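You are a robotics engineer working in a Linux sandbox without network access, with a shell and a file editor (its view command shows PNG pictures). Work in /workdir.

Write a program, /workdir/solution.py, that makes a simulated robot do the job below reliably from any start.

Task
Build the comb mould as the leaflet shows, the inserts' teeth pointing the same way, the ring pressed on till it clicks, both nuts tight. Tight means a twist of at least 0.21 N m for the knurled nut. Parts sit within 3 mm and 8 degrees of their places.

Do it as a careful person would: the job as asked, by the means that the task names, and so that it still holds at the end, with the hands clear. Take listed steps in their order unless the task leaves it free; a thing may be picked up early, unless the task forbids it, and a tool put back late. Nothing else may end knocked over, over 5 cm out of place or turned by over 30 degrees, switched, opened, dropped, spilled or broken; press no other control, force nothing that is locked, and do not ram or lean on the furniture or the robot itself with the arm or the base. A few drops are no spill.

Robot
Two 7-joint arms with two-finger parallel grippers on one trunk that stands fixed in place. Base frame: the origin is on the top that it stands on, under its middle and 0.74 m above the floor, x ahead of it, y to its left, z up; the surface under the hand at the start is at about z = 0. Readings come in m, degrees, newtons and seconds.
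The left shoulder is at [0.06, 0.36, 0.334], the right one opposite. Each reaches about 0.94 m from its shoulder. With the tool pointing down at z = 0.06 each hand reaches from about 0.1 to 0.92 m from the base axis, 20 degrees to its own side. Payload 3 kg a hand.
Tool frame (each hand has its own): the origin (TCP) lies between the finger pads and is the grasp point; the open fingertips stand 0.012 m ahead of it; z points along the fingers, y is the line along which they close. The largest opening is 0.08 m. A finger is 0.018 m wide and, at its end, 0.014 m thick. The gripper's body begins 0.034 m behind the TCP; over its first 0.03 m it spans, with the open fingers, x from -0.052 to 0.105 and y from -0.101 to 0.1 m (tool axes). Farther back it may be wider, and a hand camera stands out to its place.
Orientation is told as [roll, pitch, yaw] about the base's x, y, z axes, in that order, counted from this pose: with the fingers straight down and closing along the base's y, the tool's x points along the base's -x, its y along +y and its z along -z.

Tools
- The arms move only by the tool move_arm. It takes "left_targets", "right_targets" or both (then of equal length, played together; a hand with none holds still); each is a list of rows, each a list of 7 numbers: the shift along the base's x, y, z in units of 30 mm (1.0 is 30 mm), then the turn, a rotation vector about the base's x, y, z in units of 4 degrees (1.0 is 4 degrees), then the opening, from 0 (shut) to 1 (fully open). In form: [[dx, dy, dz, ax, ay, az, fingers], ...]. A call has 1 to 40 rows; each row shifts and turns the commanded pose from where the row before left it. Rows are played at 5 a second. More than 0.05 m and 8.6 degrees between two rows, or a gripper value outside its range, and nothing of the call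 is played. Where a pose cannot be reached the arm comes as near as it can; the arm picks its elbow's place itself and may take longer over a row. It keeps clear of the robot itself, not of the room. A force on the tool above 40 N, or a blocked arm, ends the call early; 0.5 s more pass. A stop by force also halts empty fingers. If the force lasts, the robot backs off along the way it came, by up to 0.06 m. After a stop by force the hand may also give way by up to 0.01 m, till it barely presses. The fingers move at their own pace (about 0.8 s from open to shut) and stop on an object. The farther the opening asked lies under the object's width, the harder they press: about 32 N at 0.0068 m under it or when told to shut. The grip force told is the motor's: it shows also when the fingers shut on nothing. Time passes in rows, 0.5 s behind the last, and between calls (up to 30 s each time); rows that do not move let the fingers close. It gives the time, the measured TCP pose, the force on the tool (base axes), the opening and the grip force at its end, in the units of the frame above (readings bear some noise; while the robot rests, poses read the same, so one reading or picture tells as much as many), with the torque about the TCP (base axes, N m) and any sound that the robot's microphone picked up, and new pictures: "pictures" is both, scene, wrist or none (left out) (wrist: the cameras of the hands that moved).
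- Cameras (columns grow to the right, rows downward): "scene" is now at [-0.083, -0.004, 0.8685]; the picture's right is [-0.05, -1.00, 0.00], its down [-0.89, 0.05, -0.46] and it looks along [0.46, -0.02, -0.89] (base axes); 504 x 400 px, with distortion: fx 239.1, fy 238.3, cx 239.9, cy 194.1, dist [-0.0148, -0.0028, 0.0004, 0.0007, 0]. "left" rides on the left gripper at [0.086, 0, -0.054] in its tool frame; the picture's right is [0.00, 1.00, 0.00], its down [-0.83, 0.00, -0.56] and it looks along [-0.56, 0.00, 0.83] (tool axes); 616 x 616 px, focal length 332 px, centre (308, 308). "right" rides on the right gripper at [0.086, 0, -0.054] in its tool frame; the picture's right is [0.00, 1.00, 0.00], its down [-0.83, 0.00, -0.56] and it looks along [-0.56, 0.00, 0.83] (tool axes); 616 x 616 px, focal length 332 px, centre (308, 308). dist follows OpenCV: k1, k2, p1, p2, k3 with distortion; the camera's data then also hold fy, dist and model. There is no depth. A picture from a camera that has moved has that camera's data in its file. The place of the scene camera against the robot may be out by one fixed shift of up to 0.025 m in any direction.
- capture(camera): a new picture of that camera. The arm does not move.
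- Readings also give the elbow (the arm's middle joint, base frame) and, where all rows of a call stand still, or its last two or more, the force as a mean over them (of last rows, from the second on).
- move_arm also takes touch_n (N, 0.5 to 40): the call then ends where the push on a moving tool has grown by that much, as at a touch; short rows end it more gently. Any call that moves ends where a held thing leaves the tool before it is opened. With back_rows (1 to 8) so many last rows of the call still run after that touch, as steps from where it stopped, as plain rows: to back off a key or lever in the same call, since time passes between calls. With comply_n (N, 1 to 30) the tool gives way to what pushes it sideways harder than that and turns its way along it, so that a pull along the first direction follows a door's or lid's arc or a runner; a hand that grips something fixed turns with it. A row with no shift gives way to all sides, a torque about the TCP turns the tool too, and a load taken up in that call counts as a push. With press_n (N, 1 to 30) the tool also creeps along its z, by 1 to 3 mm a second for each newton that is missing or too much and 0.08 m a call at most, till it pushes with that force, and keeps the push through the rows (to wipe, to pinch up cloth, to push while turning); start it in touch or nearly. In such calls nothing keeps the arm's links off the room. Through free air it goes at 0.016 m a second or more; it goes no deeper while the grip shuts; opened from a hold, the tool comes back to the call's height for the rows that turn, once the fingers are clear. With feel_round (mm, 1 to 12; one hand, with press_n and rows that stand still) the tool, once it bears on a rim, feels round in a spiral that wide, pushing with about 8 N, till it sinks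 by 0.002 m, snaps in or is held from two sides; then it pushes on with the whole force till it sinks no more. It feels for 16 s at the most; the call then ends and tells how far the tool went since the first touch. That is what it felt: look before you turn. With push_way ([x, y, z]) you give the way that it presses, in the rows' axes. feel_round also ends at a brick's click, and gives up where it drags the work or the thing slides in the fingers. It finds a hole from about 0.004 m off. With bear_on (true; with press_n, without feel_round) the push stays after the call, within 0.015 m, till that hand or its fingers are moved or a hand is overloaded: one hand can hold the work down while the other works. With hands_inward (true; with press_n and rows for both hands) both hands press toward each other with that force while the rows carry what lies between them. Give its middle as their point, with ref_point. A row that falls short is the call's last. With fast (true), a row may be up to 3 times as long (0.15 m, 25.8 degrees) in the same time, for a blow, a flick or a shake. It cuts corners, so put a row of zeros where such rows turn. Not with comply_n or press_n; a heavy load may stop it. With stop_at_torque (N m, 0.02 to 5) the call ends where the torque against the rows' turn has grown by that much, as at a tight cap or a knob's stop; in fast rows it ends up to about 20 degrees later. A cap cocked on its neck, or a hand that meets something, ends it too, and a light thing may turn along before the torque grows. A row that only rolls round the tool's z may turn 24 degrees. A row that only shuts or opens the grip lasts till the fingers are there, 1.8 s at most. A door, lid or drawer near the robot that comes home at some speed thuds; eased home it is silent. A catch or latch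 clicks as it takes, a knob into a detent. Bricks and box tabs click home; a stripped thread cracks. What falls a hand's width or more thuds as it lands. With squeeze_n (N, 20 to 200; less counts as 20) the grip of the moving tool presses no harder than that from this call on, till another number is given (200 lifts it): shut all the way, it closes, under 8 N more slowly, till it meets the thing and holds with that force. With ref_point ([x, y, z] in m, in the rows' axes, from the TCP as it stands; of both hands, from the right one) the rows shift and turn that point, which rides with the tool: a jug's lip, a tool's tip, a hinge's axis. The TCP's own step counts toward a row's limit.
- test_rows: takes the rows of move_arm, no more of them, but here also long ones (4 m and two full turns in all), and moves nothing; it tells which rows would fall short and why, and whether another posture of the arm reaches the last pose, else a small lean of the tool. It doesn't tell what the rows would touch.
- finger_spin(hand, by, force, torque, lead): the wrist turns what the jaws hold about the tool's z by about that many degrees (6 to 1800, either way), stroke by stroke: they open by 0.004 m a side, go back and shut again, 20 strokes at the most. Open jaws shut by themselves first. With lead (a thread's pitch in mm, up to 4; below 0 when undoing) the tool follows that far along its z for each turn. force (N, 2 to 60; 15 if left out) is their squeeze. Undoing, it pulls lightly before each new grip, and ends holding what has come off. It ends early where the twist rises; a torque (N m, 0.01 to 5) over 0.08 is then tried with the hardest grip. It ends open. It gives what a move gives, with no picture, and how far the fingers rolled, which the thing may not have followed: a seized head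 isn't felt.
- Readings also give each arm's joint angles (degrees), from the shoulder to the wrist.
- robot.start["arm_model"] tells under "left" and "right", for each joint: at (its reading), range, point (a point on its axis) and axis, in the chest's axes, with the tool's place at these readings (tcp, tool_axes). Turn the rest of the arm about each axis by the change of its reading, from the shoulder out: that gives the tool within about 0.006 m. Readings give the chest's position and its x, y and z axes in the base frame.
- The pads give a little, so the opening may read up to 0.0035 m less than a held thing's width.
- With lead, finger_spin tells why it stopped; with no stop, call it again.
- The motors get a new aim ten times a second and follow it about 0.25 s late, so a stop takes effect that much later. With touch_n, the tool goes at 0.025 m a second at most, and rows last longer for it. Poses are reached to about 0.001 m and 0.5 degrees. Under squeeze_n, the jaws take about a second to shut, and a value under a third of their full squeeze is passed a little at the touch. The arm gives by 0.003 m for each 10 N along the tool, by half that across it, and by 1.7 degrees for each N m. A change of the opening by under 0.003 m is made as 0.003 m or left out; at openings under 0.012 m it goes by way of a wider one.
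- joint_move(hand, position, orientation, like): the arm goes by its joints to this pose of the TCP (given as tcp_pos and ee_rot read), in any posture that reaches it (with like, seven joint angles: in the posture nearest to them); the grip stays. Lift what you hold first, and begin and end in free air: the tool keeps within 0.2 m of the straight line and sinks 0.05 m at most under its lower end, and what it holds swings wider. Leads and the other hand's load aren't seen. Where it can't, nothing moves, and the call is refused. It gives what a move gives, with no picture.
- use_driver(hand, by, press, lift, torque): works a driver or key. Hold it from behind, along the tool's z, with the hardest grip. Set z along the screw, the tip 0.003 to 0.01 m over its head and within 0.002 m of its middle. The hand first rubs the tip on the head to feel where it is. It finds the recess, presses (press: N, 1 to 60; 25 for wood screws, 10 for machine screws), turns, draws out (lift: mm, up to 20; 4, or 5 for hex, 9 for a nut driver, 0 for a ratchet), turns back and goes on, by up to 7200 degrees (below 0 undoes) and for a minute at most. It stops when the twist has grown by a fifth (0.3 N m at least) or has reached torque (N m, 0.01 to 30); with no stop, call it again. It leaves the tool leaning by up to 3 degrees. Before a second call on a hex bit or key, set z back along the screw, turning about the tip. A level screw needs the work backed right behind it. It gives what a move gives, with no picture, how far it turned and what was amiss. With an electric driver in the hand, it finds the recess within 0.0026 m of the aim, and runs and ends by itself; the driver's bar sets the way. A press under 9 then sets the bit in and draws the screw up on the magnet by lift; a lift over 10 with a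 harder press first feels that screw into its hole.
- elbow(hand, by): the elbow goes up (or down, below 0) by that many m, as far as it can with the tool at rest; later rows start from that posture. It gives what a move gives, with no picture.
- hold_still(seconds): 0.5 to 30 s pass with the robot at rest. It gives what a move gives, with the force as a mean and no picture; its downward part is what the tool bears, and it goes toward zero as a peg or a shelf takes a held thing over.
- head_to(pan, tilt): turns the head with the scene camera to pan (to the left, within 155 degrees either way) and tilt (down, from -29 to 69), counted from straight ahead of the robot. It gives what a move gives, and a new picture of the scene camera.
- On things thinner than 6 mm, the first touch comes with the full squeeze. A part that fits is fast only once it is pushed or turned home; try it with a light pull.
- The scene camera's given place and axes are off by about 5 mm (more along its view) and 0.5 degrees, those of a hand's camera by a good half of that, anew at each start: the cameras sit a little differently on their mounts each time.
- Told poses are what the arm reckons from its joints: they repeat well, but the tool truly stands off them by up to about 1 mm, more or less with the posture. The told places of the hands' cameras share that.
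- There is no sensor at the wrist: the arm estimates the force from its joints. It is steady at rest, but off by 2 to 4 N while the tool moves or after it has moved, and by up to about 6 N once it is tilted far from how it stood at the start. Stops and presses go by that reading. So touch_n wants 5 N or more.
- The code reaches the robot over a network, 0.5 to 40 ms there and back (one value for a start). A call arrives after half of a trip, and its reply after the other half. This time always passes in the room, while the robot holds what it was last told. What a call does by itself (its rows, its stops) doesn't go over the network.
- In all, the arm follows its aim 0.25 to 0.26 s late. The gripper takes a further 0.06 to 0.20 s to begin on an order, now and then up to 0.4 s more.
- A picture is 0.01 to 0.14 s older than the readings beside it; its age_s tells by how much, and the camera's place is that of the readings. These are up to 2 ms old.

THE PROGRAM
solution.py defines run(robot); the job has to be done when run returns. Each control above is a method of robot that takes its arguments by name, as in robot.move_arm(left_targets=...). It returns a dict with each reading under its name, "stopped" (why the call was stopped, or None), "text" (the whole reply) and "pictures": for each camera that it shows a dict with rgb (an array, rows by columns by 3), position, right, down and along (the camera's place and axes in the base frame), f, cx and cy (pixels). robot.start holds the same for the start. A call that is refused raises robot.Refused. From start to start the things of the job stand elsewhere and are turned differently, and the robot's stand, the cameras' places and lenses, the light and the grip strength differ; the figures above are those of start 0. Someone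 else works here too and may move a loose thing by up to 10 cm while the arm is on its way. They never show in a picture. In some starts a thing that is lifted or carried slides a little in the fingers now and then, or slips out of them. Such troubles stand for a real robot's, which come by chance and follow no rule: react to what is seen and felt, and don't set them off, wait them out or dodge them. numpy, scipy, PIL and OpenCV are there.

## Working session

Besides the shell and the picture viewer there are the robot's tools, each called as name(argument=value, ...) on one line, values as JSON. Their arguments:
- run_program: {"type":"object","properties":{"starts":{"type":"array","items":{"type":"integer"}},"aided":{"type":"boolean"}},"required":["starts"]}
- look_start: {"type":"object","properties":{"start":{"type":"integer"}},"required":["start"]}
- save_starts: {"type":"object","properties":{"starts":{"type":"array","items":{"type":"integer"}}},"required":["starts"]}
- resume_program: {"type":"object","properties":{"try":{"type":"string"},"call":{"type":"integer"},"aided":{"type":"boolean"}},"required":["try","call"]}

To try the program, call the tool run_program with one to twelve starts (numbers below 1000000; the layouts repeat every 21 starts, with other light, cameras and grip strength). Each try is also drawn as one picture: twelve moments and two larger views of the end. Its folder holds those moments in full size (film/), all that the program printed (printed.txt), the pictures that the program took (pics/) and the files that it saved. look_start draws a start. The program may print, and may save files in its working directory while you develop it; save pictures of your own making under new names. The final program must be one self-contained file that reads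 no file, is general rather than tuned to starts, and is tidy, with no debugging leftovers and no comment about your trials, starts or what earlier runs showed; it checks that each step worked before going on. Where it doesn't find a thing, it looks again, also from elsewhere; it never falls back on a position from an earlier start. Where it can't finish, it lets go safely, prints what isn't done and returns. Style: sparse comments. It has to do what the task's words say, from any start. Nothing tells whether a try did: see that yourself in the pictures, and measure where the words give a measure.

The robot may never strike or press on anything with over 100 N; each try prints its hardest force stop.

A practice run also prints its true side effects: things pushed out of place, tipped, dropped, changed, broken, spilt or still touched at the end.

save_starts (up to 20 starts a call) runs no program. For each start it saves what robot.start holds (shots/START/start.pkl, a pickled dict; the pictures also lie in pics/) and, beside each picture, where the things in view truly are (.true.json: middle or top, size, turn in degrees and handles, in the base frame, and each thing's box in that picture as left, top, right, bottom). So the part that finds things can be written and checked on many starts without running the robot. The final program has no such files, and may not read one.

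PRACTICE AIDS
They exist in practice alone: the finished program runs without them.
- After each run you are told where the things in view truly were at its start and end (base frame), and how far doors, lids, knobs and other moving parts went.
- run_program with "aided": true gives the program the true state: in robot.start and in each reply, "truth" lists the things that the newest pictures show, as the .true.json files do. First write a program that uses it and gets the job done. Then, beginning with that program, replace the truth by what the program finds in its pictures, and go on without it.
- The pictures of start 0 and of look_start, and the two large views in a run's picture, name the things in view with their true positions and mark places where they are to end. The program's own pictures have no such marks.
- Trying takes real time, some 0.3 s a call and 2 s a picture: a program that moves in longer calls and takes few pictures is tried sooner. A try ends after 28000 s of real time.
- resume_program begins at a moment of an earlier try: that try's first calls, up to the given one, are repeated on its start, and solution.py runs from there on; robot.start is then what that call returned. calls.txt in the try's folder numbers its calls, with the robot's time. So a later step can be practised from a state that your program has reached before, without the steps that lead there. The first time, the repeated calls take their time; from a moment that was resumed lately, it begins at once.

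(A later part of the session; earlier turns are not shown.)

```bash
cd /workdir && cat src/a_geom.py src/b_shapes.py src/c_vision.py
```

```text
"""Builds the comb mould: finds the parts with the cameras and stacks them in the leaflet's order."""
import copy
import heapq
import itertools
from collections import namedtuple

import cv2
import numpy as np
from scipy import fft, ndimage
from scipy.linalg import block_diag
from scipy.spatial.transform import Rotation

MM = 1e-3
HANDS = ("left", "right")
UPRIGHT = np.eye(4)
DOWN = np.diag([-1.0, 1.0, -1.0, 1.0])


# ---------------------------------------------------------------- geometry

def shift(x=0.0, y=0.0, z=0.0):
    T = np.eye(4)
    T[:3, 3] = x, y, z
    return T


def turn(x=0.0, y=0.0, z=0.0):
    T = np.eye(4)
    T[:3, :3] = Rotation.from_rotvec([x, y, z], degrees=True).as_matrix()
    return T


def planar(x, y, yaw=0.0, z=0.0):
    return shift(x, y, z) @ turn(z=yaw)


def up(pose, height):
    return shift(z=height) @ pose


def nudge(v):
    """The pose change for three shifts (m) and a rotation vector (rad)."""
    return shift(*v[:3]) @ turn(*np.degrees(v[3:6]))


def inv(T):
    return np.linalg.inv(T)


def apply(T, points):
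    return points @ np.swapaxes(T[..., :3, :3], -1, -2) + T[..., None, :3, 3]


def yaw_of(T):
    return np.degrees(np.arctan2(T[1, 0], T[0, 0]))


def tilt_of(T):
    return np.degrees(np.arccos(np.clip(T[2, 2], -1, 1)))


def rotvec_of(T):
    return Rotation.from_matrix(T[..., :3, :3]).as_rotvec()


def flat(T, z=0.0):
    return planar(T[0, 3], T[1, 3], yaw_of(T), z)


def gap(A, B):
    return float(np.hypot(*(A[:2, 3] - B[:2, 3])))


def wrap(angle, period=360.0):
    return (angle + period / 2) % period - period / 2


def unit(v):
    return v / (np.linalg.norm(v, axis=-1, keepdims=True) + 1e-12)


def grid(*axes):
    return np.stack(np.meshgrid(*axes, indexing="ij"), -1).reshape(-1, len(axes))


def span(a, b, step):
    return np.linspace(a, b, int(np.ceil(np.linalg.norm(np.subtract(b, a)) / step)) + 1)


# ---------------------------------------------------------------- shapes

class Shape:
    """Edges to match in pictures and boxes that take up room; sizes are given in mm."""

    def __init__(self, length, width, height, period=180.0, step=1.5):
        self.size = np.array([length, width, height]) * MM
        self.period, self.step = period, step
        self.round = period == 0
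        self.rows = np.zeros((0, 11))
        self.boxes = np.zeros((0, 6))
        self.grooves = None

    def edge(self, points, tangents, facing=(0, 0, 1), radius=0.0, weight=1.0):
        columns = (points * MM, tangents, facing, [radius * MM], [weight])
        rows = [np.broadcast_to(c, (len(points), np.shape(c)[-1])) for c in columns]
        self.rows = np.vstack([self.rows, np.hstack(rows)])
        return self

    def line(self, a, b, **how):
        return self.edge(span(a, b, self.step), unit(np.subtract(b, a)), **how)

    def frame(self, length, width, z, foot=False, corner=3, weight=1.0, at=0):
        for n, reach, half in (((1, 0, 0), length, width), ((0, 1, 0), width, length)):
            for out in (np.array(n), -np.array(n)):
                middle, side = out * reach / 2 + (at, 0, z), np.cross((0, 0, 1), out) * (half / 2 - corner)
                self.line(middle - side, middle + side, facing=out if foot else (0, 0, 1), weight=weight)
        return self

    def circle(self, diameter, z, at=((0, 0),), foot=False, weight=1.0):
        a = np.linspace(0, 2 * np.pi, max(16, int(np.pi * diameter / min(self.step, 1.0))), endpoint=False)
        out = np.column_stack([np.cos(a), np.sin(a), 0 * a])
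        for x, y in at:
            self.edge(out * diameter / 2 + (x, y, z), np.cross((0, 0, 1), out),
                      facing=out if foot else (0, 0, 1), weight=weight)
        return self

    def face(self):
        """The edges of the widest upper face."""
        rows = self.rows[self.rows[:, 8] == 1]
        return rows[np.abs(rows[:, 2] - rows[0, 2]) < 0.6 * MM]

    def box(self, length, width, low, high, at=((0, 0),)):
        for x, y in at:
            box = np.array([x, y, (low + high) / 2, length / 2, width / 2, (high - low) / 2])
            self.boxes = np.vstack([self.boxes, box * MM])
        return self

    def slab(self, length, width, height):
        self.box(length, width, 0, height).frame(length, width, height)
        return self.frame(length, width, 0, foot=True, weight=0.3)

    def rod(self, diameter, low, high, at=((0, 0),), weight=1.0):
        for (x, y), side in itertools.product(at, (-1, 1)):
            self.line((x, y, low + 1), (x, y, high - 1.5), facing=(0, 0, 0),
                      radius=side * diameter / 2, weight=weight)
        return self.box(diameter, diameter, low, high, at)

    def drum(self, diameter, height, weight=1.0):
        return self.rod(diameter, 0, height, weight=weight).circle(diameter, 0, foot=True, weight=0.5 * weight)


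def pair(x, y=0):
    return (-x, -y), (x, y)


INSERT_FACE = grid(np.arange(-23.5, 24, 0.7), np.arange(-17.5, 18, 1.4), [14]) * MM


def comb_insert(side, teeth):
    """Half of the comb: the teeth point along -y and the spine is closed towards side * x."""
    s = Shape(50, 38, 14, period=360, step=1.0).slab(49.8, 38, 14)
    s.line((side * 17, 14.5, 14), (-side * 23, 14.5, 14)).line((side * 21, 7, 14), (side * 21, 11, 14))
    for x, width in teeth:
        for e in (-1, 1):
            s.edge(span((x + e * width / 2, 4, 14), (x + e * width / 3, -14, 14), 3), (0, 1, 0), weight=0.3)
    x, y, _ = INSERT_FACE.T / MM
    in_tooth = np.any([np.abs(x - middle) < width / 2 for middle, width in teeth], 0) & (y > -15) & (y < 6)
    s.grooves = in_tooth | ((np.abs(y - 10.3) < 4.2) & (side * x < 21))
    return s


STUD, RETURN_PIN, EJECTOR_PIN = 66, 38, 16
SHAPES = {
    "base": Shape(190, 90, 97, step=2.0).box(190, 90, 0, 16).frame(189.2, 89.2, 15.3, corner=5)
    .rod(7.8, 16, 97, pair(STUD)).circle(5.8, 97, pair(STUD)).circle(4, 25, pair(0, 15))
    .circle(3, 23, pair(STUD, 19) + pair(STUD, -19)).box(5, 35, 16, 23, pair(STUD) + ((0, 0),)),
    "spacer": Shape(24, 56, 32).slab(24, 56, 32).circle(9.2, 32).circle(6.1, 32, pair(0, 19)),
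    "ejector": Shape(100, 50, 48).slab(100, 50, 10).circle(6.8, 10, pair(0, 15)).circle(6, 39, pair(RETURN_PIN))
    .rod(7.9, 10, 39, pair(RETURN_PIN), 0.5).rod(4.8, 10, 48, pair(EJECTOR_PIN), 0.5),
    "spring": Shape(16, 16, 22, 0).rod(15.5, 0, 22, weight=0.5).circle(15.3, 1.4, foot=True, weight=0.3)
    .circle(15.6, 20.5).circle(9.4, 20.5),
    "cavity": Shape(160, 56, 16, step=2.0).slab(160, 56, 16).frame(101, 38.8, 16, corner=1)
    .circle(8.8, 16, pair(STUD)).circle(9.4, 10, pair(RETURN_PIN)).circle(6.2, 10, pair(EJECTOR_PIN)),
    "brass": comb_insert(-1, [(-12.5 + 6.96 * i, 2.8) for i in range(6)]),
    "copper": comb_insert(1, [(-22.45 + 3.61 * i, 1.4) for i in range(12)]),
    "bush": Shape(16, 16, 14, 0).drum(15.9, 14).circle(13.8, 14).circle(8.8, 14),
    "top": Shape(160, 56, 20, step=2.0).slab(160, 56, 20).circle(16.8, 20, pair(STUD)).circle(12.8, 20),
    "sprue": Shape(22, 22, 23, 0).rod(22, 9, 18).box(13, 13, 0, 23).circle(21.5, 17.7).circle(13.8, 23)
    .circle(22, 9, foot=True, weight=0.5).circle(2.6, 21, weight=0.5),
    "ring": Shape(42, 42, 12, 0).drum(42, 12).circle(41, 11.8).circle(15.4, 12),
    "nut": Shape(30, 30, 16, 0).rod(29.6, 5, 16).box(20, 20, 0, 5).circle(29.6, 4.8, foot=True, weight=0.5)
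    .circle(29.7, 16).circle(8.5, 16),
    "stand": Shape(36, 36, 14, 90).slab(36, 36, 14).circle(14, 14),
}


def leaflet_point(u, v):
    """A place on the leaflet's face in mm: u to the right of its middle, v up from its foot."""
    return np.array([u, -93 + 0.472 * v, 3 + 0.882 * v])


def leaflet_shape():
    s = Shape(420, 193, 265, period=360, step=10)
    for left, right, low, high in ((-210, 210, 0, 297), (48, 193, 11, 82)):
        corners = [leaflet_point(*c) for c in ((left, low), (right, low), (right, high), (left, high))]
        for a, b in zip(corners, np.roll(corners, 1, 0)):
            s.line(a, b, facing=(0, -0.882, 0.472))
    for v in range(0, 297, 33):
        _, y, z = leaflet_point(0, v + 33)
        s.box(420, 93 - y, z - 29, z, [(0, (93 + y) / 2 + 2)])
    return s


def tape_shape():
    s = Shape(792, 292, 0, step=8)
    for x, less in itertools.product((-252, 252), (0, 24)):
        s.frame(288 - less, 292 - less, 0, corner=12, at=x)
    return s


def fingers_shape():
    """The edges of the open fingers that their own camera sees, in the tool frame."""
    s = Shape(18, 120, 40, period=360, step=1.0)
    ends = (((9, 49.1, -4), (9, 49.1, 9)), ((9, 54.1, -4), (9, 54.1, 9)), ((9, 41, 10.1), (9, 53, 10.1)),
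            ((9, 48.6, -6), (9, 57, -19)), ((9, 56, -6), (9, 61, -13.2)), ((8, 48, -5.2), (-8, 48, -5.2)))
    for side, line in itertools.product((-1, 1), ends):
        s.line(*np.multiply(line, (1, side, 1)) - (0, 0, 0.8), facing=(1, 0, 0))
    return s


# ---------------------------------------------------------------- pictures

class Thing:
    """A part or a fixture. Its stance tells how it lies on its footing, the level frame under its middle."""

    def __init__(self, kind, pose, shape=None, stance=UPRIGHT):
        self.kind, self.pose, self.shape, self.stance = kind, pose, shape or SHAPES[kind], stance
        self.seated = False

    @property
    def footing(self):
        return self.pose @ inv(self.stance)

    @property
    def extent(self):
        return np.abs(self.stance[:3, :3]) @ self.shape.size

    @property
    def spins(self):
        return self.shape.round and abs(self.stance[2, 2]) > 0.5

    def level(self):
        self.pose = flat(self.footing, self.footing[2, 3]) @ self.stance

    def blocks(self):
        return [(self.pose @ shift(*b[:3]), b[3:]) for b in self.shape.boxes]


class Eye:
    """How a camera truly sits against its told place."""

    def __init__(self):
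        self.error, self.sighted = np.zeros(6), np.zeros(6)

    def sight(self, views):
        self.error[:3] -= finger_offset(views) @ views[0].mount[:3, :3]
        self.sighted = self.error.copy()


class View:
    def __init__(self, picture, eye, mount=None, opening=0.08):
        self.eye, self.mount = eye, mount
        self.told = np.eye(4)
        axes = np.array([picture[k] for k in ("right", "down", "along")]).T
        self.told[:3, :3] = Rotation.from_matrix(axes).as_matrix()
        self.told[:3, 3] = picture["position"]
        self.focal = np.array([picture["f"], picture.get("fy", picture["f"])])
        self.middle = np.array([picture["cx"], picture["cy"]]) - 0.5
        self.radial = picture.get("dist", [0, 0])[:2]
        self.rgb = np.ascontiguousarray(picture["rgb"], np.uint8)
        self.tool = None if mount is None else self.told @ inv(mount)
        self.blind = [] if mount is None else [(self.tool @ T, half) for T, half in hand_boxes(opening)[:5]]
        self.cached_field = None

    @property
    def pose(self):
        return self.told @ nudge(self.eye.error)

    def project(self, points):
        pose = self.pose
        c = (points - pose[:3, 3]) @ pose[:3, :3]
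        uv = c[..., :2] / np.maximum(c[..., 2:], 1e-3)
        r2 = np.minimum((uv ** 2).sum(-1, keepdims=True), 3.0)
        return uv * (1 + self.radial[0] * r2 + self.radial[1] * r2 ** 2) * self.focal + self.middle

    def inside(self, uv, border=5):
        return ((uv > border) & (uv < np.array(self.rgb.shape[1::-1]) - 1 - border)).all(-1)

    def sample(self, uv, image=None):
        image = self.rgb.astype(np.float32) if image is None else image
        flat_uv = np.clip(uv.reshape(-1, 2), -9, 9999).astype(np.float32)
        count = len(flat_uv)
        padded = np.resize(flat_uv, (count // 1024 + 1, 1024, 2))
        out = cv2.remap(image, padded, None, cv2.INTER_LINEAR)
        return out.reshape(padded.size // 2, -1)[:count].reshape(*uv.shape[:-1], -1)

    def sees(self, points, blocks=()):
        """Which points lie in the picture with neither the hand nor a block before them."""
        seen = self.inside(self.project(points))
        camera = self.pose[:3, 3]
        for T, half in [*self.blind, *blocks]:
            a, b = (points[seen] - T[:3, 3]) @ T[:3, :3], (camera - T[:3, 3]) @ T[:3, :3]
            with np.errstate(all="ignore"):
                t0, t1 = (-half - a) / (b - a), (half - a) / (b - a)
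            enter, leave = np.minimum(t0, t1).max(1), np.maximum(t0, t1).min(1)
            seen[seen] = ~((enter < leave) & (leave > 0.01) & (enter < 1))
        return seen

    @property
    def field(self):
        if self.cached_field is None:
            self.cached_field = direction_field(self.rgb, 1.0)
        return self.cached_field


def direction_field(image, blur):
    """Edge direction as a doubled-angle vector that is about 1 long on any clear edge."""
    level = cv2.GaussianBlur(np.log(image.astype(np.float32) + 20), (0, 0), 0.7)
    gu, gv = (cv2.Sobel(level, cv2.CV_32F, *d, scale=1 / 8) for d in ((1, 0), (0, 1)))
    tensor = np.dstack([(gu * gu - gv * gv).sum(2), 2 * (gu * gv).sum(2), (gu * gu + gv * gv).sum(2)])
    tensor = cv2.GaussianBlur(tensor, (0, 0), blur)
    around = cv2.GaussianBlur(tensor[..., 2], (0, 0), 3 * blur)
    return tensor[..., :2] / (0.75 * tensor[..., 2] + 0.5 * around + 0.035 ** 2)[..., None]


def outline(view, thing, others=()):
    """The thing's edge points that the view can show: places and tangents in its own frame, weights."""
    rows = thing.shape.rows
    to_camera = unit(apply(inv(thing.pose), view.pose[None, :3, 3]) - rows[:, :3])
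    points = rows[:, :3] + rows[:, 9:10] * unit(np.cross(rows[:, 3:6], to_camera))
    facing = (rows[:, 6:9] * to_camera).sum(1)
    seen = np.where(rows[:, 6:9].any(1), facing > 0.12, np.abs(to_camera[:, 2]) < 0.97)
    blocks = [b for o in others if o is not thing and gap(o.pose, thing.pose) < 0.4 for b in o.blocks()]
    seen[seen] = view.sees(apply(thing.pose, points[seen]), blocks)
    low = seen & (rows[:, 9] == 0) & (rows[:, 2] < thing.shape.size[2] - MM)
    if not thing.shape.round:
        seen[low] = view.sees(apply(thing.pose, points[low]), thing.blocks()[1:])
    return points[seen], rows[seen, 3:6], rows[seen, 10]


def image_edges(view, pose, points, tangents):
    uv = view.project(apply(pose, points))
    along = unit(view.project(apply(pose, points + tangents * 1e-4)) - uv)
    return uv, np.stack([-along[..., 1], along[..., 0]], -1)


def edge_scores(views, thing, poses, others=(), most=120):
    """How well the pictures' edge directions agree with the thing at each of the poses."""
    total, weights = np.zeros(len(poses)), 1e-9
    for view in views:
        points, tangents, weight = outline(view, thing, others)
        if len(points) < 8:
            continue
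        pick = np.linspace(0, len(points) - 1, min(most, len(points))).astype(int)
        for start in range(0, len(poses), 2000):
            uv, n = image_edges(view, poses[start:start + 2000], points[pick], tangents[pick])
            f = view.sample(uv, view.field)
            match = f[..., 0] * (n[..., 0] ** 2 - n[..., 1] ** 2) + f[..., 1] * 2 * n[..., 0] * n[..., 1]
            total[start:start + 2000] += match @ weight[pick] * len(points) / len(pick)
        weights += weight.sum()
    return total / weights


def pose_grid(pose, reach, step, swing=0.0, turn_step=1.0):
    offsets = np.arange(-round(reach / step), round(reach / step) + 1) * step
    turns = np.arange(-round(swing / turn_step), round(swing / turn_step) + 1) * turn_step
    return placed(pose, grid(offsets, offsets, turns))


def placed(frame, xy_yaw):
    T = np.tile(np.eye(4), (len(xy_yaw), 1, 1))
    T[:, :2, 3] = xy_yaw[:, :2]
    T[:, :3, :3] = Rotation.from_euler("z", xy_yaw[:, 2:], degrees=True).as_matrix()
    return frame @ T


def search(views, thing, reach, swing=0.0, others=()):
    """Moves the thing on its footing's plane to where it matches best."""
    distance = min(np.linalg.norm(v.pose[:3, 3] - thing.pose[:3, 3]) / v.focal[0] for v in views)
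    step = max(2 * distance, reach / 15)
    turn_step = np.degrees(2 * step / np.hypot(*thing.extent[:2]))
    poses = pose_grid(thing.footing, reach, step, 0 if thing.spins else swing, turn_step) @ thing.stance
    scores = edge_scores(views, thing, poses, others)
    thing.pose = poses[scores.argmax()]
    return scores.max()


def find_edges(view, uv, normal, reach):
    """Offset along each normal to the nearest strong edge, its strength and which side is brighter."""
    s = np.arange(-reach - 2, reach + 2.1, 0.5)
    across = np.array([-1.2, 0, 1.2])[:, None, None, None] * (normal[:, ::-1] * (1, -1))[:, None]
    profile = view.sample(uv[:, None] + s[:, None] * normal[:, None] + across).mean(0)
    slope = 2 * ndimage.gaussian_filter1d(profile, 1.2, axis=1, order=1)
    strength = np.linalg.norm(slope, axis=2)
    peak = (strength[:, 1:-1] > strength[:, :-2]) & (strength[:, 1:-1] >= strength[:, 2:]) & (abs(s[1:-1]) <= reach)
    k = (peak * np.sqrt(strength[:, 1:-1]) * np.exp(-(s[1:-1] / reach) ** 2)).argmax(1) + 1
    i = np.arange(len(uv))
    a, b, c = strength[i, k - 1], strength[i, k], strength[i, k + 1]
    offset = s[k] + 0.25 * (a - c) / np.minimum(a - 2 * b + c, -1e-6) * peak[i, k - 1]
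    clear = peak[i, k - 1] * b / np.sqrt(profile[i, k].mean(1) + 20)
    return offset, clear, np.sign(slope[i, k].sum(1))


def sigma(xy, z, tilt, yaw):
    return np.array([xy * MM, xy * MM, z * MM, *np.radians([tilt, tilt, yaw])])


ON_BENCH = sigma(20, 0.4, 0.1, 10)
EYE_SIGMA = sigma(0.3, 0.3, 0.3, 0.3)


def fit(views, things, others=(), spread=ON_BENCH, axes=UPRIGHT, eyes=(), reaches=(4, 3, 2, 2, 1.5, 1.5)):
    """Fits the poses, and the given eyes, to the pictures' edges; gives each thing's share of matched edge.

    The spread is how far a pose may be off at the outset, along and about the given axes.
    """
    anchors = [t.pose for t in things]
    count = 6 * (len(things) + len(eyes))
    scales = [np.kron(np.eye(2), axes[:3, :3].T @ a[:3, :3]) / spread[:, None] for a in anchors]
    stiff = block_diag(*[s.T @ s for s in scales], *[np.diag(EYE_SIGMA ** -2)] * len(eyes))
    for reach in reaches:
        H, g, tally = np.zeros((count, count)), np.zeros(count), np.zeros((len(things), 2))
        for (k, thing), view in itertools.product(enumerate(things), views):
            points, tangents, weight = outline(view, thing, others)
            if len(points) < 8:
                continue
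            uv, normal = image_edges(view, thing.pose, points, tangents)
            offset, clear, bright = find_edges(view, uv, normal, reach)
            good = clear ** 2 / (clear ** 2 + 0.4 ** 2)
            tally[k] += (weight * good) @ np.exp(-offset ** 2 / 2), weight.sum()
            to_camera = inv(view.pose) @ thing.pose
            c = apply(to_camera, points)
            pull = np.column_stack([normal, -(normal * c[:, :2]).sum(1) / c[:, 2]]) * view.focal[0] / c[:, 2:]
            own = pull @ to_camera[:3, :3]
            J, columns = [own, np.cross(points, own)], list(range(6 * k, 6 * k + 6))
            if view.eye in eyes:
                J += [-pull, -np.cross(c, pull)]
                columns += list(6 * (len(things) + eyes.index(view.eye)) + np.arange(6))
            J = np.hstack(J)
            w = weight * good / (1 + (offset / (0.4 * reach)) ** 2) ** 2
            # Glare shifts all edges of a thing towards their dark side; that shift is solved for and dropped.
            glare = np.column_stack([J, offset]).T @ (w * bright)
            norm = w.sum() + 4
            H[np.ix_(columns, columns)] += J.T @ (J * w[:, None]) - np.outer(glare[:-1], glare[:-1]) / norm
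            g[columns] += J.T @ (w * offset) - glare[:-1] * glare[-1] / norm
        off = [inv(a) @ t.pose for a, t in zip(anchors, things)]
        off = np.concatenate([np.r_[D[:3, 3], rotvec_of(D)] for D in off] + [e.error - e.sighted for e in eyes])
        steps = np.linalg.solve(H + stiff, g - stiff @ off).reshape(-1, 6)
        for thing, step in zip(things, steps):
            thing.pose = thing.pose @ nudge(step)
        for eye, step in zip(eyes, steps[len(things):]):
            eye.error = eye.error + step
    return tally[:, 0] / (tally[:, 1] + 5)
```

```bash
cd /workdir && cat src/d_find.py src/e_arm.py
```

```text
# ---------------------------------------------------------------- finding things

FOUND = 0.5


def plane(xs, ys, z):
    return np.dstack([*np.meshgrid(xs, ys, indexing="ij"), np.full((len(xs), len(ys)), z)])


def find_bench(view):
    """The frame between the two taped squares; its y runs towards the wall or away from it."""
    step = 4 * MM
    xs, ys = np.arange(-0.3, 1.3, step), np.arange(-0.8, 0.9, step)
    rgb = view.sample(view.project(plane(xs, ys, 0.0)))
    yellow = (rgb[..., :2].min(2) - rgb[..., 2]) / (rgb.mean(2) + 30)
    tape = np.clip(yellow - cv2.medianBlur(yellow, 5), -0.1, 0.25)
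    tape = cv2.GaussianBlur(tape, (0, 0), 0.8)
    side = Shape(0, 0, 0, step=8).frame(280, 280, 0).rows[:, :3]
    lines = np.vstack([side + (x, 0, 0) for x in (-0.252, 0.252)])
    best = (-1, None)
    for yaw in np.arange(0, 180, 0.75):
        kernel = np.zeros((221, 221), np.float32)
        kernel[tuple((apply(turn(z=yaw), lines)[:, :2] / step + 110.5).astype(int).T)] = 1 / len(lines)
        scores = cv2.filter2D(tape, -1, kernel, borderType=cv2.BORDER_CONSTANT)
        i, j = np.unravel_index(scores.argmax(), scores.shape)
        best = max(best, (scores[i, j], planar(xs[i], ys[j], yaw)), key=lambda b: b[0])
    return best


def find_leaflet(view, bench):
    """Match, the leaflet, and the bench frame turned so that its y runs towards the wall."""
    found = []
    for frame in (bench, bench @ turn(z=180)):
        leaflet = Thing("leaflet", frame @ shift(0, 0.27), leaflet_shape())
        places = grid(np.arange(-0.4, 0.4, 0.006), np.arange(0.15, 0.36, 0.006), np.arange(-15, 16, 1.5))
        poses = placed(frame, places)
        in_sight = view.inside(view.project(apply(poses, leaflet.shape.rows[::8, :3]))).mean(1)
        share = len(outline(view, leaflet)[0]) / len(leaflet.shape.rows)
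        scores = edge_scores([view], leaflet, poses, most=90) * np.minimum(in_sight, share)
        leaflet.pose = poses[scores.argmax()]
        found.append((scores.max(), leaflet, frame))
    return max(found, key=lambda f: f[0])


def finger_offset(views):
    """Where a hand's open fingers show, against where they should, in the tool frame."""
    mean = copy.copy(views[0])
    mean.rgb = np.mean([v.rgb for v in views], 0).astype(np.uint8)
    mean.told, mean.blind, mean.cached_field = mean.mount, [], None
    fingers = Thing("fingers", np.eye(4), fingers_shape())
    for reach, step in ((12, 1.0), (1.2, 0.15)):
        offsets = grid(*[span(-reach, reach, step) * MM] * 3)
        poses = np.tile(fingers.pose, (len(offsets), 1, 1))
        poses[:, :3, 3] += offsets
        fingers.pose = poses[edge_scores([mean], fingers, poses, most=70).argmax()]
    return fingers.pose[:3, 3]


def level_field(views, xs, ys, z, blocks):
    """The views' mean edge direction on a level plane, as complex numbers."""
    points, total, count = plane(xs, ys, z), 0, 0.7
    for view in views:
        coarse = points[::8, ::8].reshape(-1, 3)
        seen = view.sees(coarse, blocks) & (unit(view.pose[:3, 3] - coarse)[:, 2] > 0.5)
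        seen = ndimage.binary_erosion(seen.reshape(points[::8, ::8].shape[:2]), border_value=1)
        weight = np.kron(seen, np.ones((8, 8), np.float32))[:len(xs), :len(ys)]
        field = np.zeros(weight.shape, np.complex64)
        for part in ndimage.find_objects(weight.astype(int)):
            f = direction_field(view.sample(view.project(points[part])), 1.0)
            field[part] = -f[..., 0] + 1j * f[..., 1]
        total, count = total + field * weight, count + weight
    return total / count


def likely_poses(views, shape, low, high, blocks, most):
    """Where between the corners low and high the shape's upper face shows best."""
    face, step = shape.face(), (1 if shape.round else 2) * MM
    half = int(np.hypot(*shape.size[:2]) / 2 / step) + 2
    xs, ys = (np.arange(a - half * step, b + half * step, step) for a, b in zip(low, high))
    size = [fft.next_fast_len(len(a)) for a in (xs, ys)]
    spectrum = fft.fft2(level_field(views, xs, ys, face[0, 2], blocks).astype(np.complex64), size)
    best, best_yaw = np.full(size, -1.0), np.zeros(size)
    for yaw in np.arange(0, shape.period or 1, 80 / half):
        places, tangents = apply(turn(z=yaw), face[:, :3]), apply(turn(z=yaw), face[:, 3:6])
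        kernel = np.zeros(size, np.complex64)
        np.add.at(kernel, tuple(np.round(places[:, :2] / step).astype(int).T),
                  -(tangents[:, 0] + 1j * tangents[:, 1]) ** 2 * face[:, 10] / face[:, 10].sum())
        scores = fft.ifft2(spectrum * fft.fft2(kernel).conj()).real
        best_yaw[scores > best], best = yaw, np.maximum(best, scores)
    best = best[half:len(xs) - half, half:len(ys) - half]
    i, j = np.nonzero((best == ndimage.maximum_filter(best, half)) & (best > 0.1))
    order = np.argsort(-best[i, j])[:most]
    i, j = i[order] + half, j[order] + half
    return placed(np.eye(4), np.column_stack([xs[i], ys[j], best_yaw[i, j]]))


def best_views(views, thing, others, most=5):
    worth = [len(outline(v, thing, others)[0]) * (v.pose[2, 3] - thing.pose[2, 3])
             / np.linalg.norm(v.pose[:3, 3] - thing.pose[:3, 3]) ** 2 for v in views]
    return [views[k] for k in np.argsort(worth)[::-1][:most] if worth[k] > 0.3 * max(worth)]


def groove_match(views, kind, pose):
    """How well the dark marks on an insert's face agree with this kind's grooves."""
    points, scores = apply(pose, INSERT_FACE), []
    for view in views:
        seen = view.sees(points)
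        if seen.mean() > 0.6:
            light = np.log(view.sample(view.project(points[seen])).sum(1) + 30 + 1e-3 * points[seen, 0])
            scores.append(-np.corrcoef(light, SHAPES[kind].grooves[seen])[0, 1])
    return np.mean(scores or [0.0])


def read_insert(views, pose):
    return max(itertools.product(("brass", "copper"), (pose, pose @ turn(z=180))),
               key=lambda guess: groove_match(views, *guess))


def overlap(a, b):
    """Does the middle of one lie on the other?"""
    return any((np.abs((inv(s.pose) @ t.pose)[:2, 3]) < s.shape.size[:2] / 2 + 0.3 * t.shape.size[:2].min()).all()
               for s, t in ((a, b), (b, a)))


def confirm(views, thing, others, **how):
    """Fits the thing and rates the result; what is truly there gets more than FOUND."""
    match = fit(views, [thing], others, **how)[0]
    return (match + edge_scores(views, thing, thing.pose[None], others)[0]) / 2


def recognise(views, kind, low, high, others, count=1):
    """The things of this kind that stand between the corners low and high, apart from the others."""
    screens = [b for o in others if o.kind == "leaflet" for b in o.blocks()]
    found = []
    for pose in likely_poses(views, SHAPES[kind], low, high, screens, count + 9):
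        thing = Thing(kind, pose)
        near = [] if any(overlap(thing, o) for o in others) else best_views(views, thing, others)
        if near and thing.shape.grooves is not None:
            fit(near, [thing], others, reaches=(4, 3, 2))
            seen_as, thing.pose = read_insert(near, thing.pose)
            near = near if seen_as == kind else []
        if near:
            found.append((confirm(near, thing, others), thing))
    return [thing for rating, thing in sorted(found, key=lambda f: -f[0])[:count] if rating > FOUND]


# ---------------------------------------------------------------- the robot's own shape

def hand_boxes(opening):
    """Pads, knuckles, palm, rear box, camera and its bracket, as (pose, half sizes) in the tool frame."""
    y = opening / 2 / MM
    boxes = [((0, s * (y + 7.2), 3), (9, 7.2, 9), 0) for s in (-1, 1)]
    boxes += [((0, s * (y + 15), -21), (11, 12, 15), 0) for s in (-1, 1)]
    boxes += [((0, 0, -74), (24, 102, 39), 0), ((-36, 0, -64), (16, 17, 18), 0),
              ((94, 0, -68), (14, 16, 14), -34), ((56, 0, -86), (30, 10, 6), -21)]
    return [(shift(*np.multiply(c, MM)) @ turn(y=pitch), np.multiply(half, MM)) for c, half, pitch in boxes]


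def box_distance(T, half, points):
    """From boxes at the poses T (B, 4, 4) to the points (N, 3)."""
    d = np.abs((points - T[:, None, :3, 3]) @ T[:, :3, :3]) - half
    return np.linalg.norm(np.maximum(d, 0), axis=2) + np.minimum(d.max(2), 0)


def segment_distance(a, b, points):
    ab, ap = (b - a)[:, None], points - a[:, None]
    t = np.clip((ap * ab).sum(2) / ((ab * ab).sum(2) + 1e-12), 0, 1)
    return np.linalg.norm(ap - t[..., None] * ab, axis=2)


def beads(a, b, radius, step=None):
    points = span(a, b, step or 0.7 * radius)
    return np.column_stack([points, np.full(len(points), radius)])


def box_beads(T, half, step):
    """Points on the top and the sides of a box, as spheres of no size."""
    points = grid(*(span(-h, h, step) for h in half))
    shell = (np.abs(points[:, :2]) > half[:2] - 1e-6).any(1) | (points[:, 2] > half[2] - 1e-6)
    return np.column_stack([apply(T, points[shell]), np.zeros(shell.sum())])


def thing_beads(thing):
    shape = thing.shape
    if thing.kind == "leaflet":
        points = shape.rows[:, :3]
    elif shape.round:
        rim = Shape(0, 0, 0).circle(shape.size[0] / MM, 0).rows[::5, :3]
        points = np.vstack([rim * k + (0, 0, shape.size[2] * h) for k, h in ((1, 0.3), (1, 1), (0.4, 1))])
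    else:
        return np.vstack([box_beads(T, half, 0.008) for T, half in thing.blocks()])
    return np.column_stack([apply(thing.pose, points), np.zeros(len(points))])


POST = np.vstack([beads((0, 0, 0), (0, 0, 0.035), 0.053, 0.012), beads((0, 0, 0.06), (0, 0, 0.08), 0.045),
                  beads((-0.07, 0, 0.105), (0.06, 0, 0.105), 0.026, 0.01),
                  beads((0.01, 0, 0.11), (-0.2, 0, 0.87), 0.033), [[-0.12, 0, 0.88, 0.1]]])
# Convex solids as rows (outward normal, offset): wall, window frame and sill on the bench; the leaflet on its stand.
WALLS = [[(0, -1, 0, 0.5)], [(0, -1, 0, 0.465), (-1, 0, 0, -0.37)], [(0, -1, 0, 0.395), (-1, 0, 0, -0.37), (0, 0, 1, -0.19)]]
EASEL = [(0, -0.882, 0.472, -0.0835), (1, 0, 0, -0.21), (-1, 0, 0, -0.21), (0, 1, 0, -0.097), (0, 0, 1, -0.266)]
CORNERS = grid(*[(-1, 1)] * 3)
PARK = np.radians([0, -40, 0, 115, 0, 105, 0])


class Chain:
    """One arm's kinematics, for many postures at once; angles in radians."""

    def __init__(self, model, chest):
        self.at = np.radians(model["at"])
        self.low, self.high = (np.radians(model["range"]) + np.radians([4, -4])).T
        self.low[3] = np.radians(33)
        frames = []
        for point, axis in zip(model["point"], unit(np.array(model["axis"]))):
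            x = unit(np.cross(axis, np.eye(3)[np.abs(axis).argmin()]))
            frames.append(shift(*point))
            frames[-1][:3, :3] = np.column_stack([x, np.cross(axis, x), axis])
        frames.append(shift(*model["tcp"]))
        frames[-1][:3, :3] = Rotation.from_matrix(np.transpose(model["tool_axes"])).as_matrix()
        self.links = [chest @ frames[0]] + [inv(a) @ b for a, b in zip(frames, frames[1:])]
        self.shoulder, self.sense = self.links[0][:3, 3], np.sign(self.links[0][2, 2])
        x, y, _ = self.shoulder
        self.pedestal = np.vstack([beads((x, y, 0), (x, y, 0.13), 0.079), beads((x, y, 0.15), (x, y, 0.3), 0.072)]
                                  + [beads((x - 0.01, y + s, 0.01), (x - 0.12, y + s, 0.03), 0.06) for s in (-0.04, 0.04)])

    def frames(self, q):
        angle = np.atleast_2d(q) - self.at
        spin = np.tile(np.eye(4), (len(angle), 7, 1, 1))
        spin[..., 0, 0] = spin[..., 1, 1] = np.cos(angle)
        spin[..., 1, 0], spin[..., 0, 1] = np.sin(angle), -np.sin(angle)
        T, out = np.eye(4), []
        for j in range(7):
            T = T @ self.links[j] @ spin[:, j]
            out.append(T)
        return np.stack(out + [T @ self.links[7]], 1)

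    def tool(self, q):
        return self.frames(q)[:, 7]

    def solve(self, goals, seed=None):
        """Postures for the tool poses, with the elbow upright or as in the seed, and which of them are valid."""
        if seed is None:
            away = goals[:, :2, 3] - self.shoulder[:2]
            heading = np.arctan2(away[:, 1], away[:, 0])
            yaw = np.arctan2(-goals[:, 0, 1], goals[:, 1, 1])
            q = np.tile(np.radians([0, 20, 0, 125, 0, 35, 0]), (len(goals), 1))
            q[:, 0], q[:, 6] = self.sense * heading, self.sense * (heading - yaw)
        else:
            q = np.array(np.broadcast_to(seed, (len(goals), 7)))
        swivel = q[:, 2].copy()
        for i in range(26):
            F = self.frames(q)
            error = np.hstack([goals[:, :3, 3] - F[:, 7, :3, 3],
                               0.3 * rotvec_of(goals[:, :3, :3] @ F[:, 7, :3, :3].transpose(0, 2, 1))])
            axes = F[:, :7, :3, 2]
            J = np.concatenate([np.cross(axes, F[:, 7:, :3, 3] - F[:, :7, :3, 3]), 0.3 * axes], 2)
            hold = np.array([0, 0, 4e-3, 0, 3e-4, 0, 0]) * (i < 18)
            wish = np.zeros_like(q)
            wish[:, 2], wish[:, 4] = swivel - q[:, 2], -q[:, 4]
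            step = np.linalg.solve(J @ J.transpose(0, 2, 1) + np.diag(hold + 2e-4),
                                   J @ error[..., None] + (hold * wish)[..., None])[..., 0]
            q += step / np.maximum(1, np.abs(step).max(1, keepdims=True) / 0.4)
            q[:, :6] = np.clip(q[:, :6], self.low[:6], self.high[:6])
        if seed is None:
            middle = (self.low[6] + self.high[6]) / 2
            q[:, 6] = middle + wrap(q[:, 6] - middle, 2 * np.pi)
        return q, (np.linalg.norm(error, axis=1) < 1e-3) & (q[:, 6] > self.low[6]) & (q[:, 6] < self.high[6])

    @staticmethod
    def capsules(F):
        """Ends and radius of: shoulder, upper arm, elbow, forearm, wrist."""
        shoulder, upper, elbow, wrist, tool = (F[:, j, :3, 3] for j in (1, 2, 3, 5, 7))
        a2, a4, a5, a6, z = (F[:, j, :3, 2] for j in (1, 3, 4, 5, 7))
        back = a5 * np.sign(((elbow - wrist) * a5).sum(1, keepdims=True))
        return [(shoulder - 0.06 * a2, shoulder + 0.06 * a2, 0.068), (shoulder, upper, 0.06), (upper, elbow, 0.06),
                (elbow - 0.05 * a4, elbow + 0.05 * a4, 0.06), (wrist + 0.36 * back, wrist, 0.058),
                *[(wrist + 0.2 * back + s * 0.03 * a6, wrist + s * 0.07 * a6, 0.05) for s in (-1, 1)],
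                (wrist, tool - 0.207 * z, 0.055), (tool - 0.155 * z, tool - 0.25 * z, 0.05),
                (tool - 0.14 * z, tool - 0.14 * z - 0.045 * (F[:, 7, :3, 0] + F[:, 7, :3, 1]), 0.028)]

    def beads(self, q):
        F = self.frames(q)
        parts = [beads(a[0], b[0], r) for a, b, r in self.capsules(F)]
        hand = [(-0.085, 0.085, 0, -0.07, 0.045), (-0.045, 0.045, 0, -0.01, 0.03), (0, 0, 0.09, -0.07, 0.03)]
        parts += [beads(*apply(F[0, 7], np.array([[x, y0, z], [x, y1, z]])), r) for y0, y1, x, z, r in hand]
        return np.vstack([self.pedestal, *parts])


class Space:
    """What one arm has to keep clear of."""

    def __init__(self, chain, solids, cloud, floor):
        self.chain, self.solids, self.cloud, self.floor = chain, solids, cloud, floor

    def near(self, places, radius, cloud):
        low, high = places.min(0) - radius - 0.06, places.max(0) + radius + 0.06
        return cloud[((cloud[:, :3] + cloud[:, 3:] > low) & (cloud[:, :3] - cloud[:, 3:] < high)).all(1)]

    def from_solids(self, points):
        return np.min([(points @ planes[:, :3].T + planes[:, 3]).max(-1) for planes in self.solids], (0, -1))

    def hand_room(self, tools, boxes, floor=True):
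        """Least distance, up to 0.06 m, from the boxes that ride with the tool to anything."""
        room = np.full(len(tools), 0.06)
        everything = np.vstack([self.cloud, self.chain.pedestal])
        for local, half in boxes:
            T = tools @ local
            corners = apply(T, CORNERS * half)
            room = np.minimum(room, self.from_solids(corners))
            if floor:
                room = np.minimum(room, corners[..., 2].min(1) - self.floor)
            cloud = self.near(corners.reshape(-1, 3), 0, everything)
            if len(cloud):
                room = np.minimum(room, (box_distance(T, half, cloud[:, :3]) - cloud[:, 3]).min(1))
        return room

    def link_room(self, F):
        room = np.full(len(F), 0.06)
        for k, (a, b, radius) in list(enumerate(self.chain.capsules(F)))[2:]:
            ends = np.stack([a, b], 1)
            room = np.minimum(room, self.from_solids(ends) - radius)
            cloud = np.vstack([self.cloud, self.chain.pedestal]) if k > 6 else self.cloud
            cloud = self.near(ends.reshape(-1, 3), radius, cloud)
            if len(cloud):
                room = np.minimum(room, (segment_distance(a, b, cloud[:, :3]) - cloud[:, 3]).min(1) - radius)
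        return room

    def room(self, q, boxes):
        F = self.chain.frames(q)
        return np.concatenate([np.minimum(self.hand_room(f[:, 7], boxes), self.link_room(f))
                               for f in np.split(F, range(24, len(F), 24))])

    def edge_free(self, a, b, boxes, margin, ends):
        """Is the straight way between two postures clear? Close to the route's ends it may be as tight as they are."""
        q = np.linspace(a, b, int(np.abs(b - a) @ (0.6, 0.6, 0.3, 0.4, 0.2, 0.2, 0.12) / 0.02) + 3)
        need = np.full(len(q), margin)
        for end, room in ends:
            need = np.minimum(need, room - 0.002 + 0.04 * np.maximum(np.abs(q - end).max(1) - 0.05, 0))
        return bool((self.room(q, boxes) >= need).all())

    def route(self, start, goal, boxes, margin, low=False):
        """Postures that lead from start to goal, found in a lazily checked road map."""
        chain = self.chain
        ends = list(zip((start, goal), self.room(np.array([start, goal]), boxes)))
        if self.edge_free(start, goal, boxes, margin, ends):
            return [goal]
        rng = np.random.default_rng(0)
        for scatter in (0.0, 0.1, 0.25):
            t, rise, sideways = grid(np.linspace(0, 1, 5), (0.03, 0.06, 0.1, 0.16, 0.24, 0.34), (0, 1)).T
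            seeds = start + t[:, None] * (goal - start)
            poses = chain.tool(seeds)
            inward = unit(np.array([0.45, 0.0]) - poses[:, :2, 3])
            poses[:, :2, 3] += sideways[:, None] * (0.08 * inward + scatter * rng.normal(size=inward.shape))
            poses[:, 2, 3] += rise
            nodes, valid = chain.solve(poses, seeds)
            nodes = nodes[valid]
            nodes = np.vstack([start, goal, nodes[self.room(nodes, boxes) > margin]]) if len(nodes) else [start, goal]
            way = self.cheapest(np.array(nodes), lambda a, b: self.edge_free(a, b, boxes, margin, ends), low)
            if way:
                return way
        return None

    def cheapest(self, nodes, free, low):
        height = self.chain.tool(nodes)[:, 2, 3]
        cost = np.linalg.norm((nodes[:, None] - nodes) * (1, 1, 1, 1, 0.5, 0.5, 0.3), axis=2) + 0.15
        cost *= 1 + 6 * low * (height[:, None] + height)
        reached, queue = {}, [(0.0, 0.0, 0, 0)]
        for _ in range(400):
            while queue and queue[0][2] in reached:
                heapq.heappop(queue)
            if not queue:
                return None
            _, so_far, node, before = heapq.heappop(queue)
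            if node and not free(nodes[before], nodes[node]):
                continue
            reached[node] = reached[before] + [nodes[node]] if node else []
            if node == 1:
                return reached[1]
            for k in set(range(len(nodes))) - set(reached):
                total = so_far + cost[node, k]
                heapq.heappush(queue, (total + 1.5 * cost[k, 1] * (k != 1), total, k, node))
        return None
```

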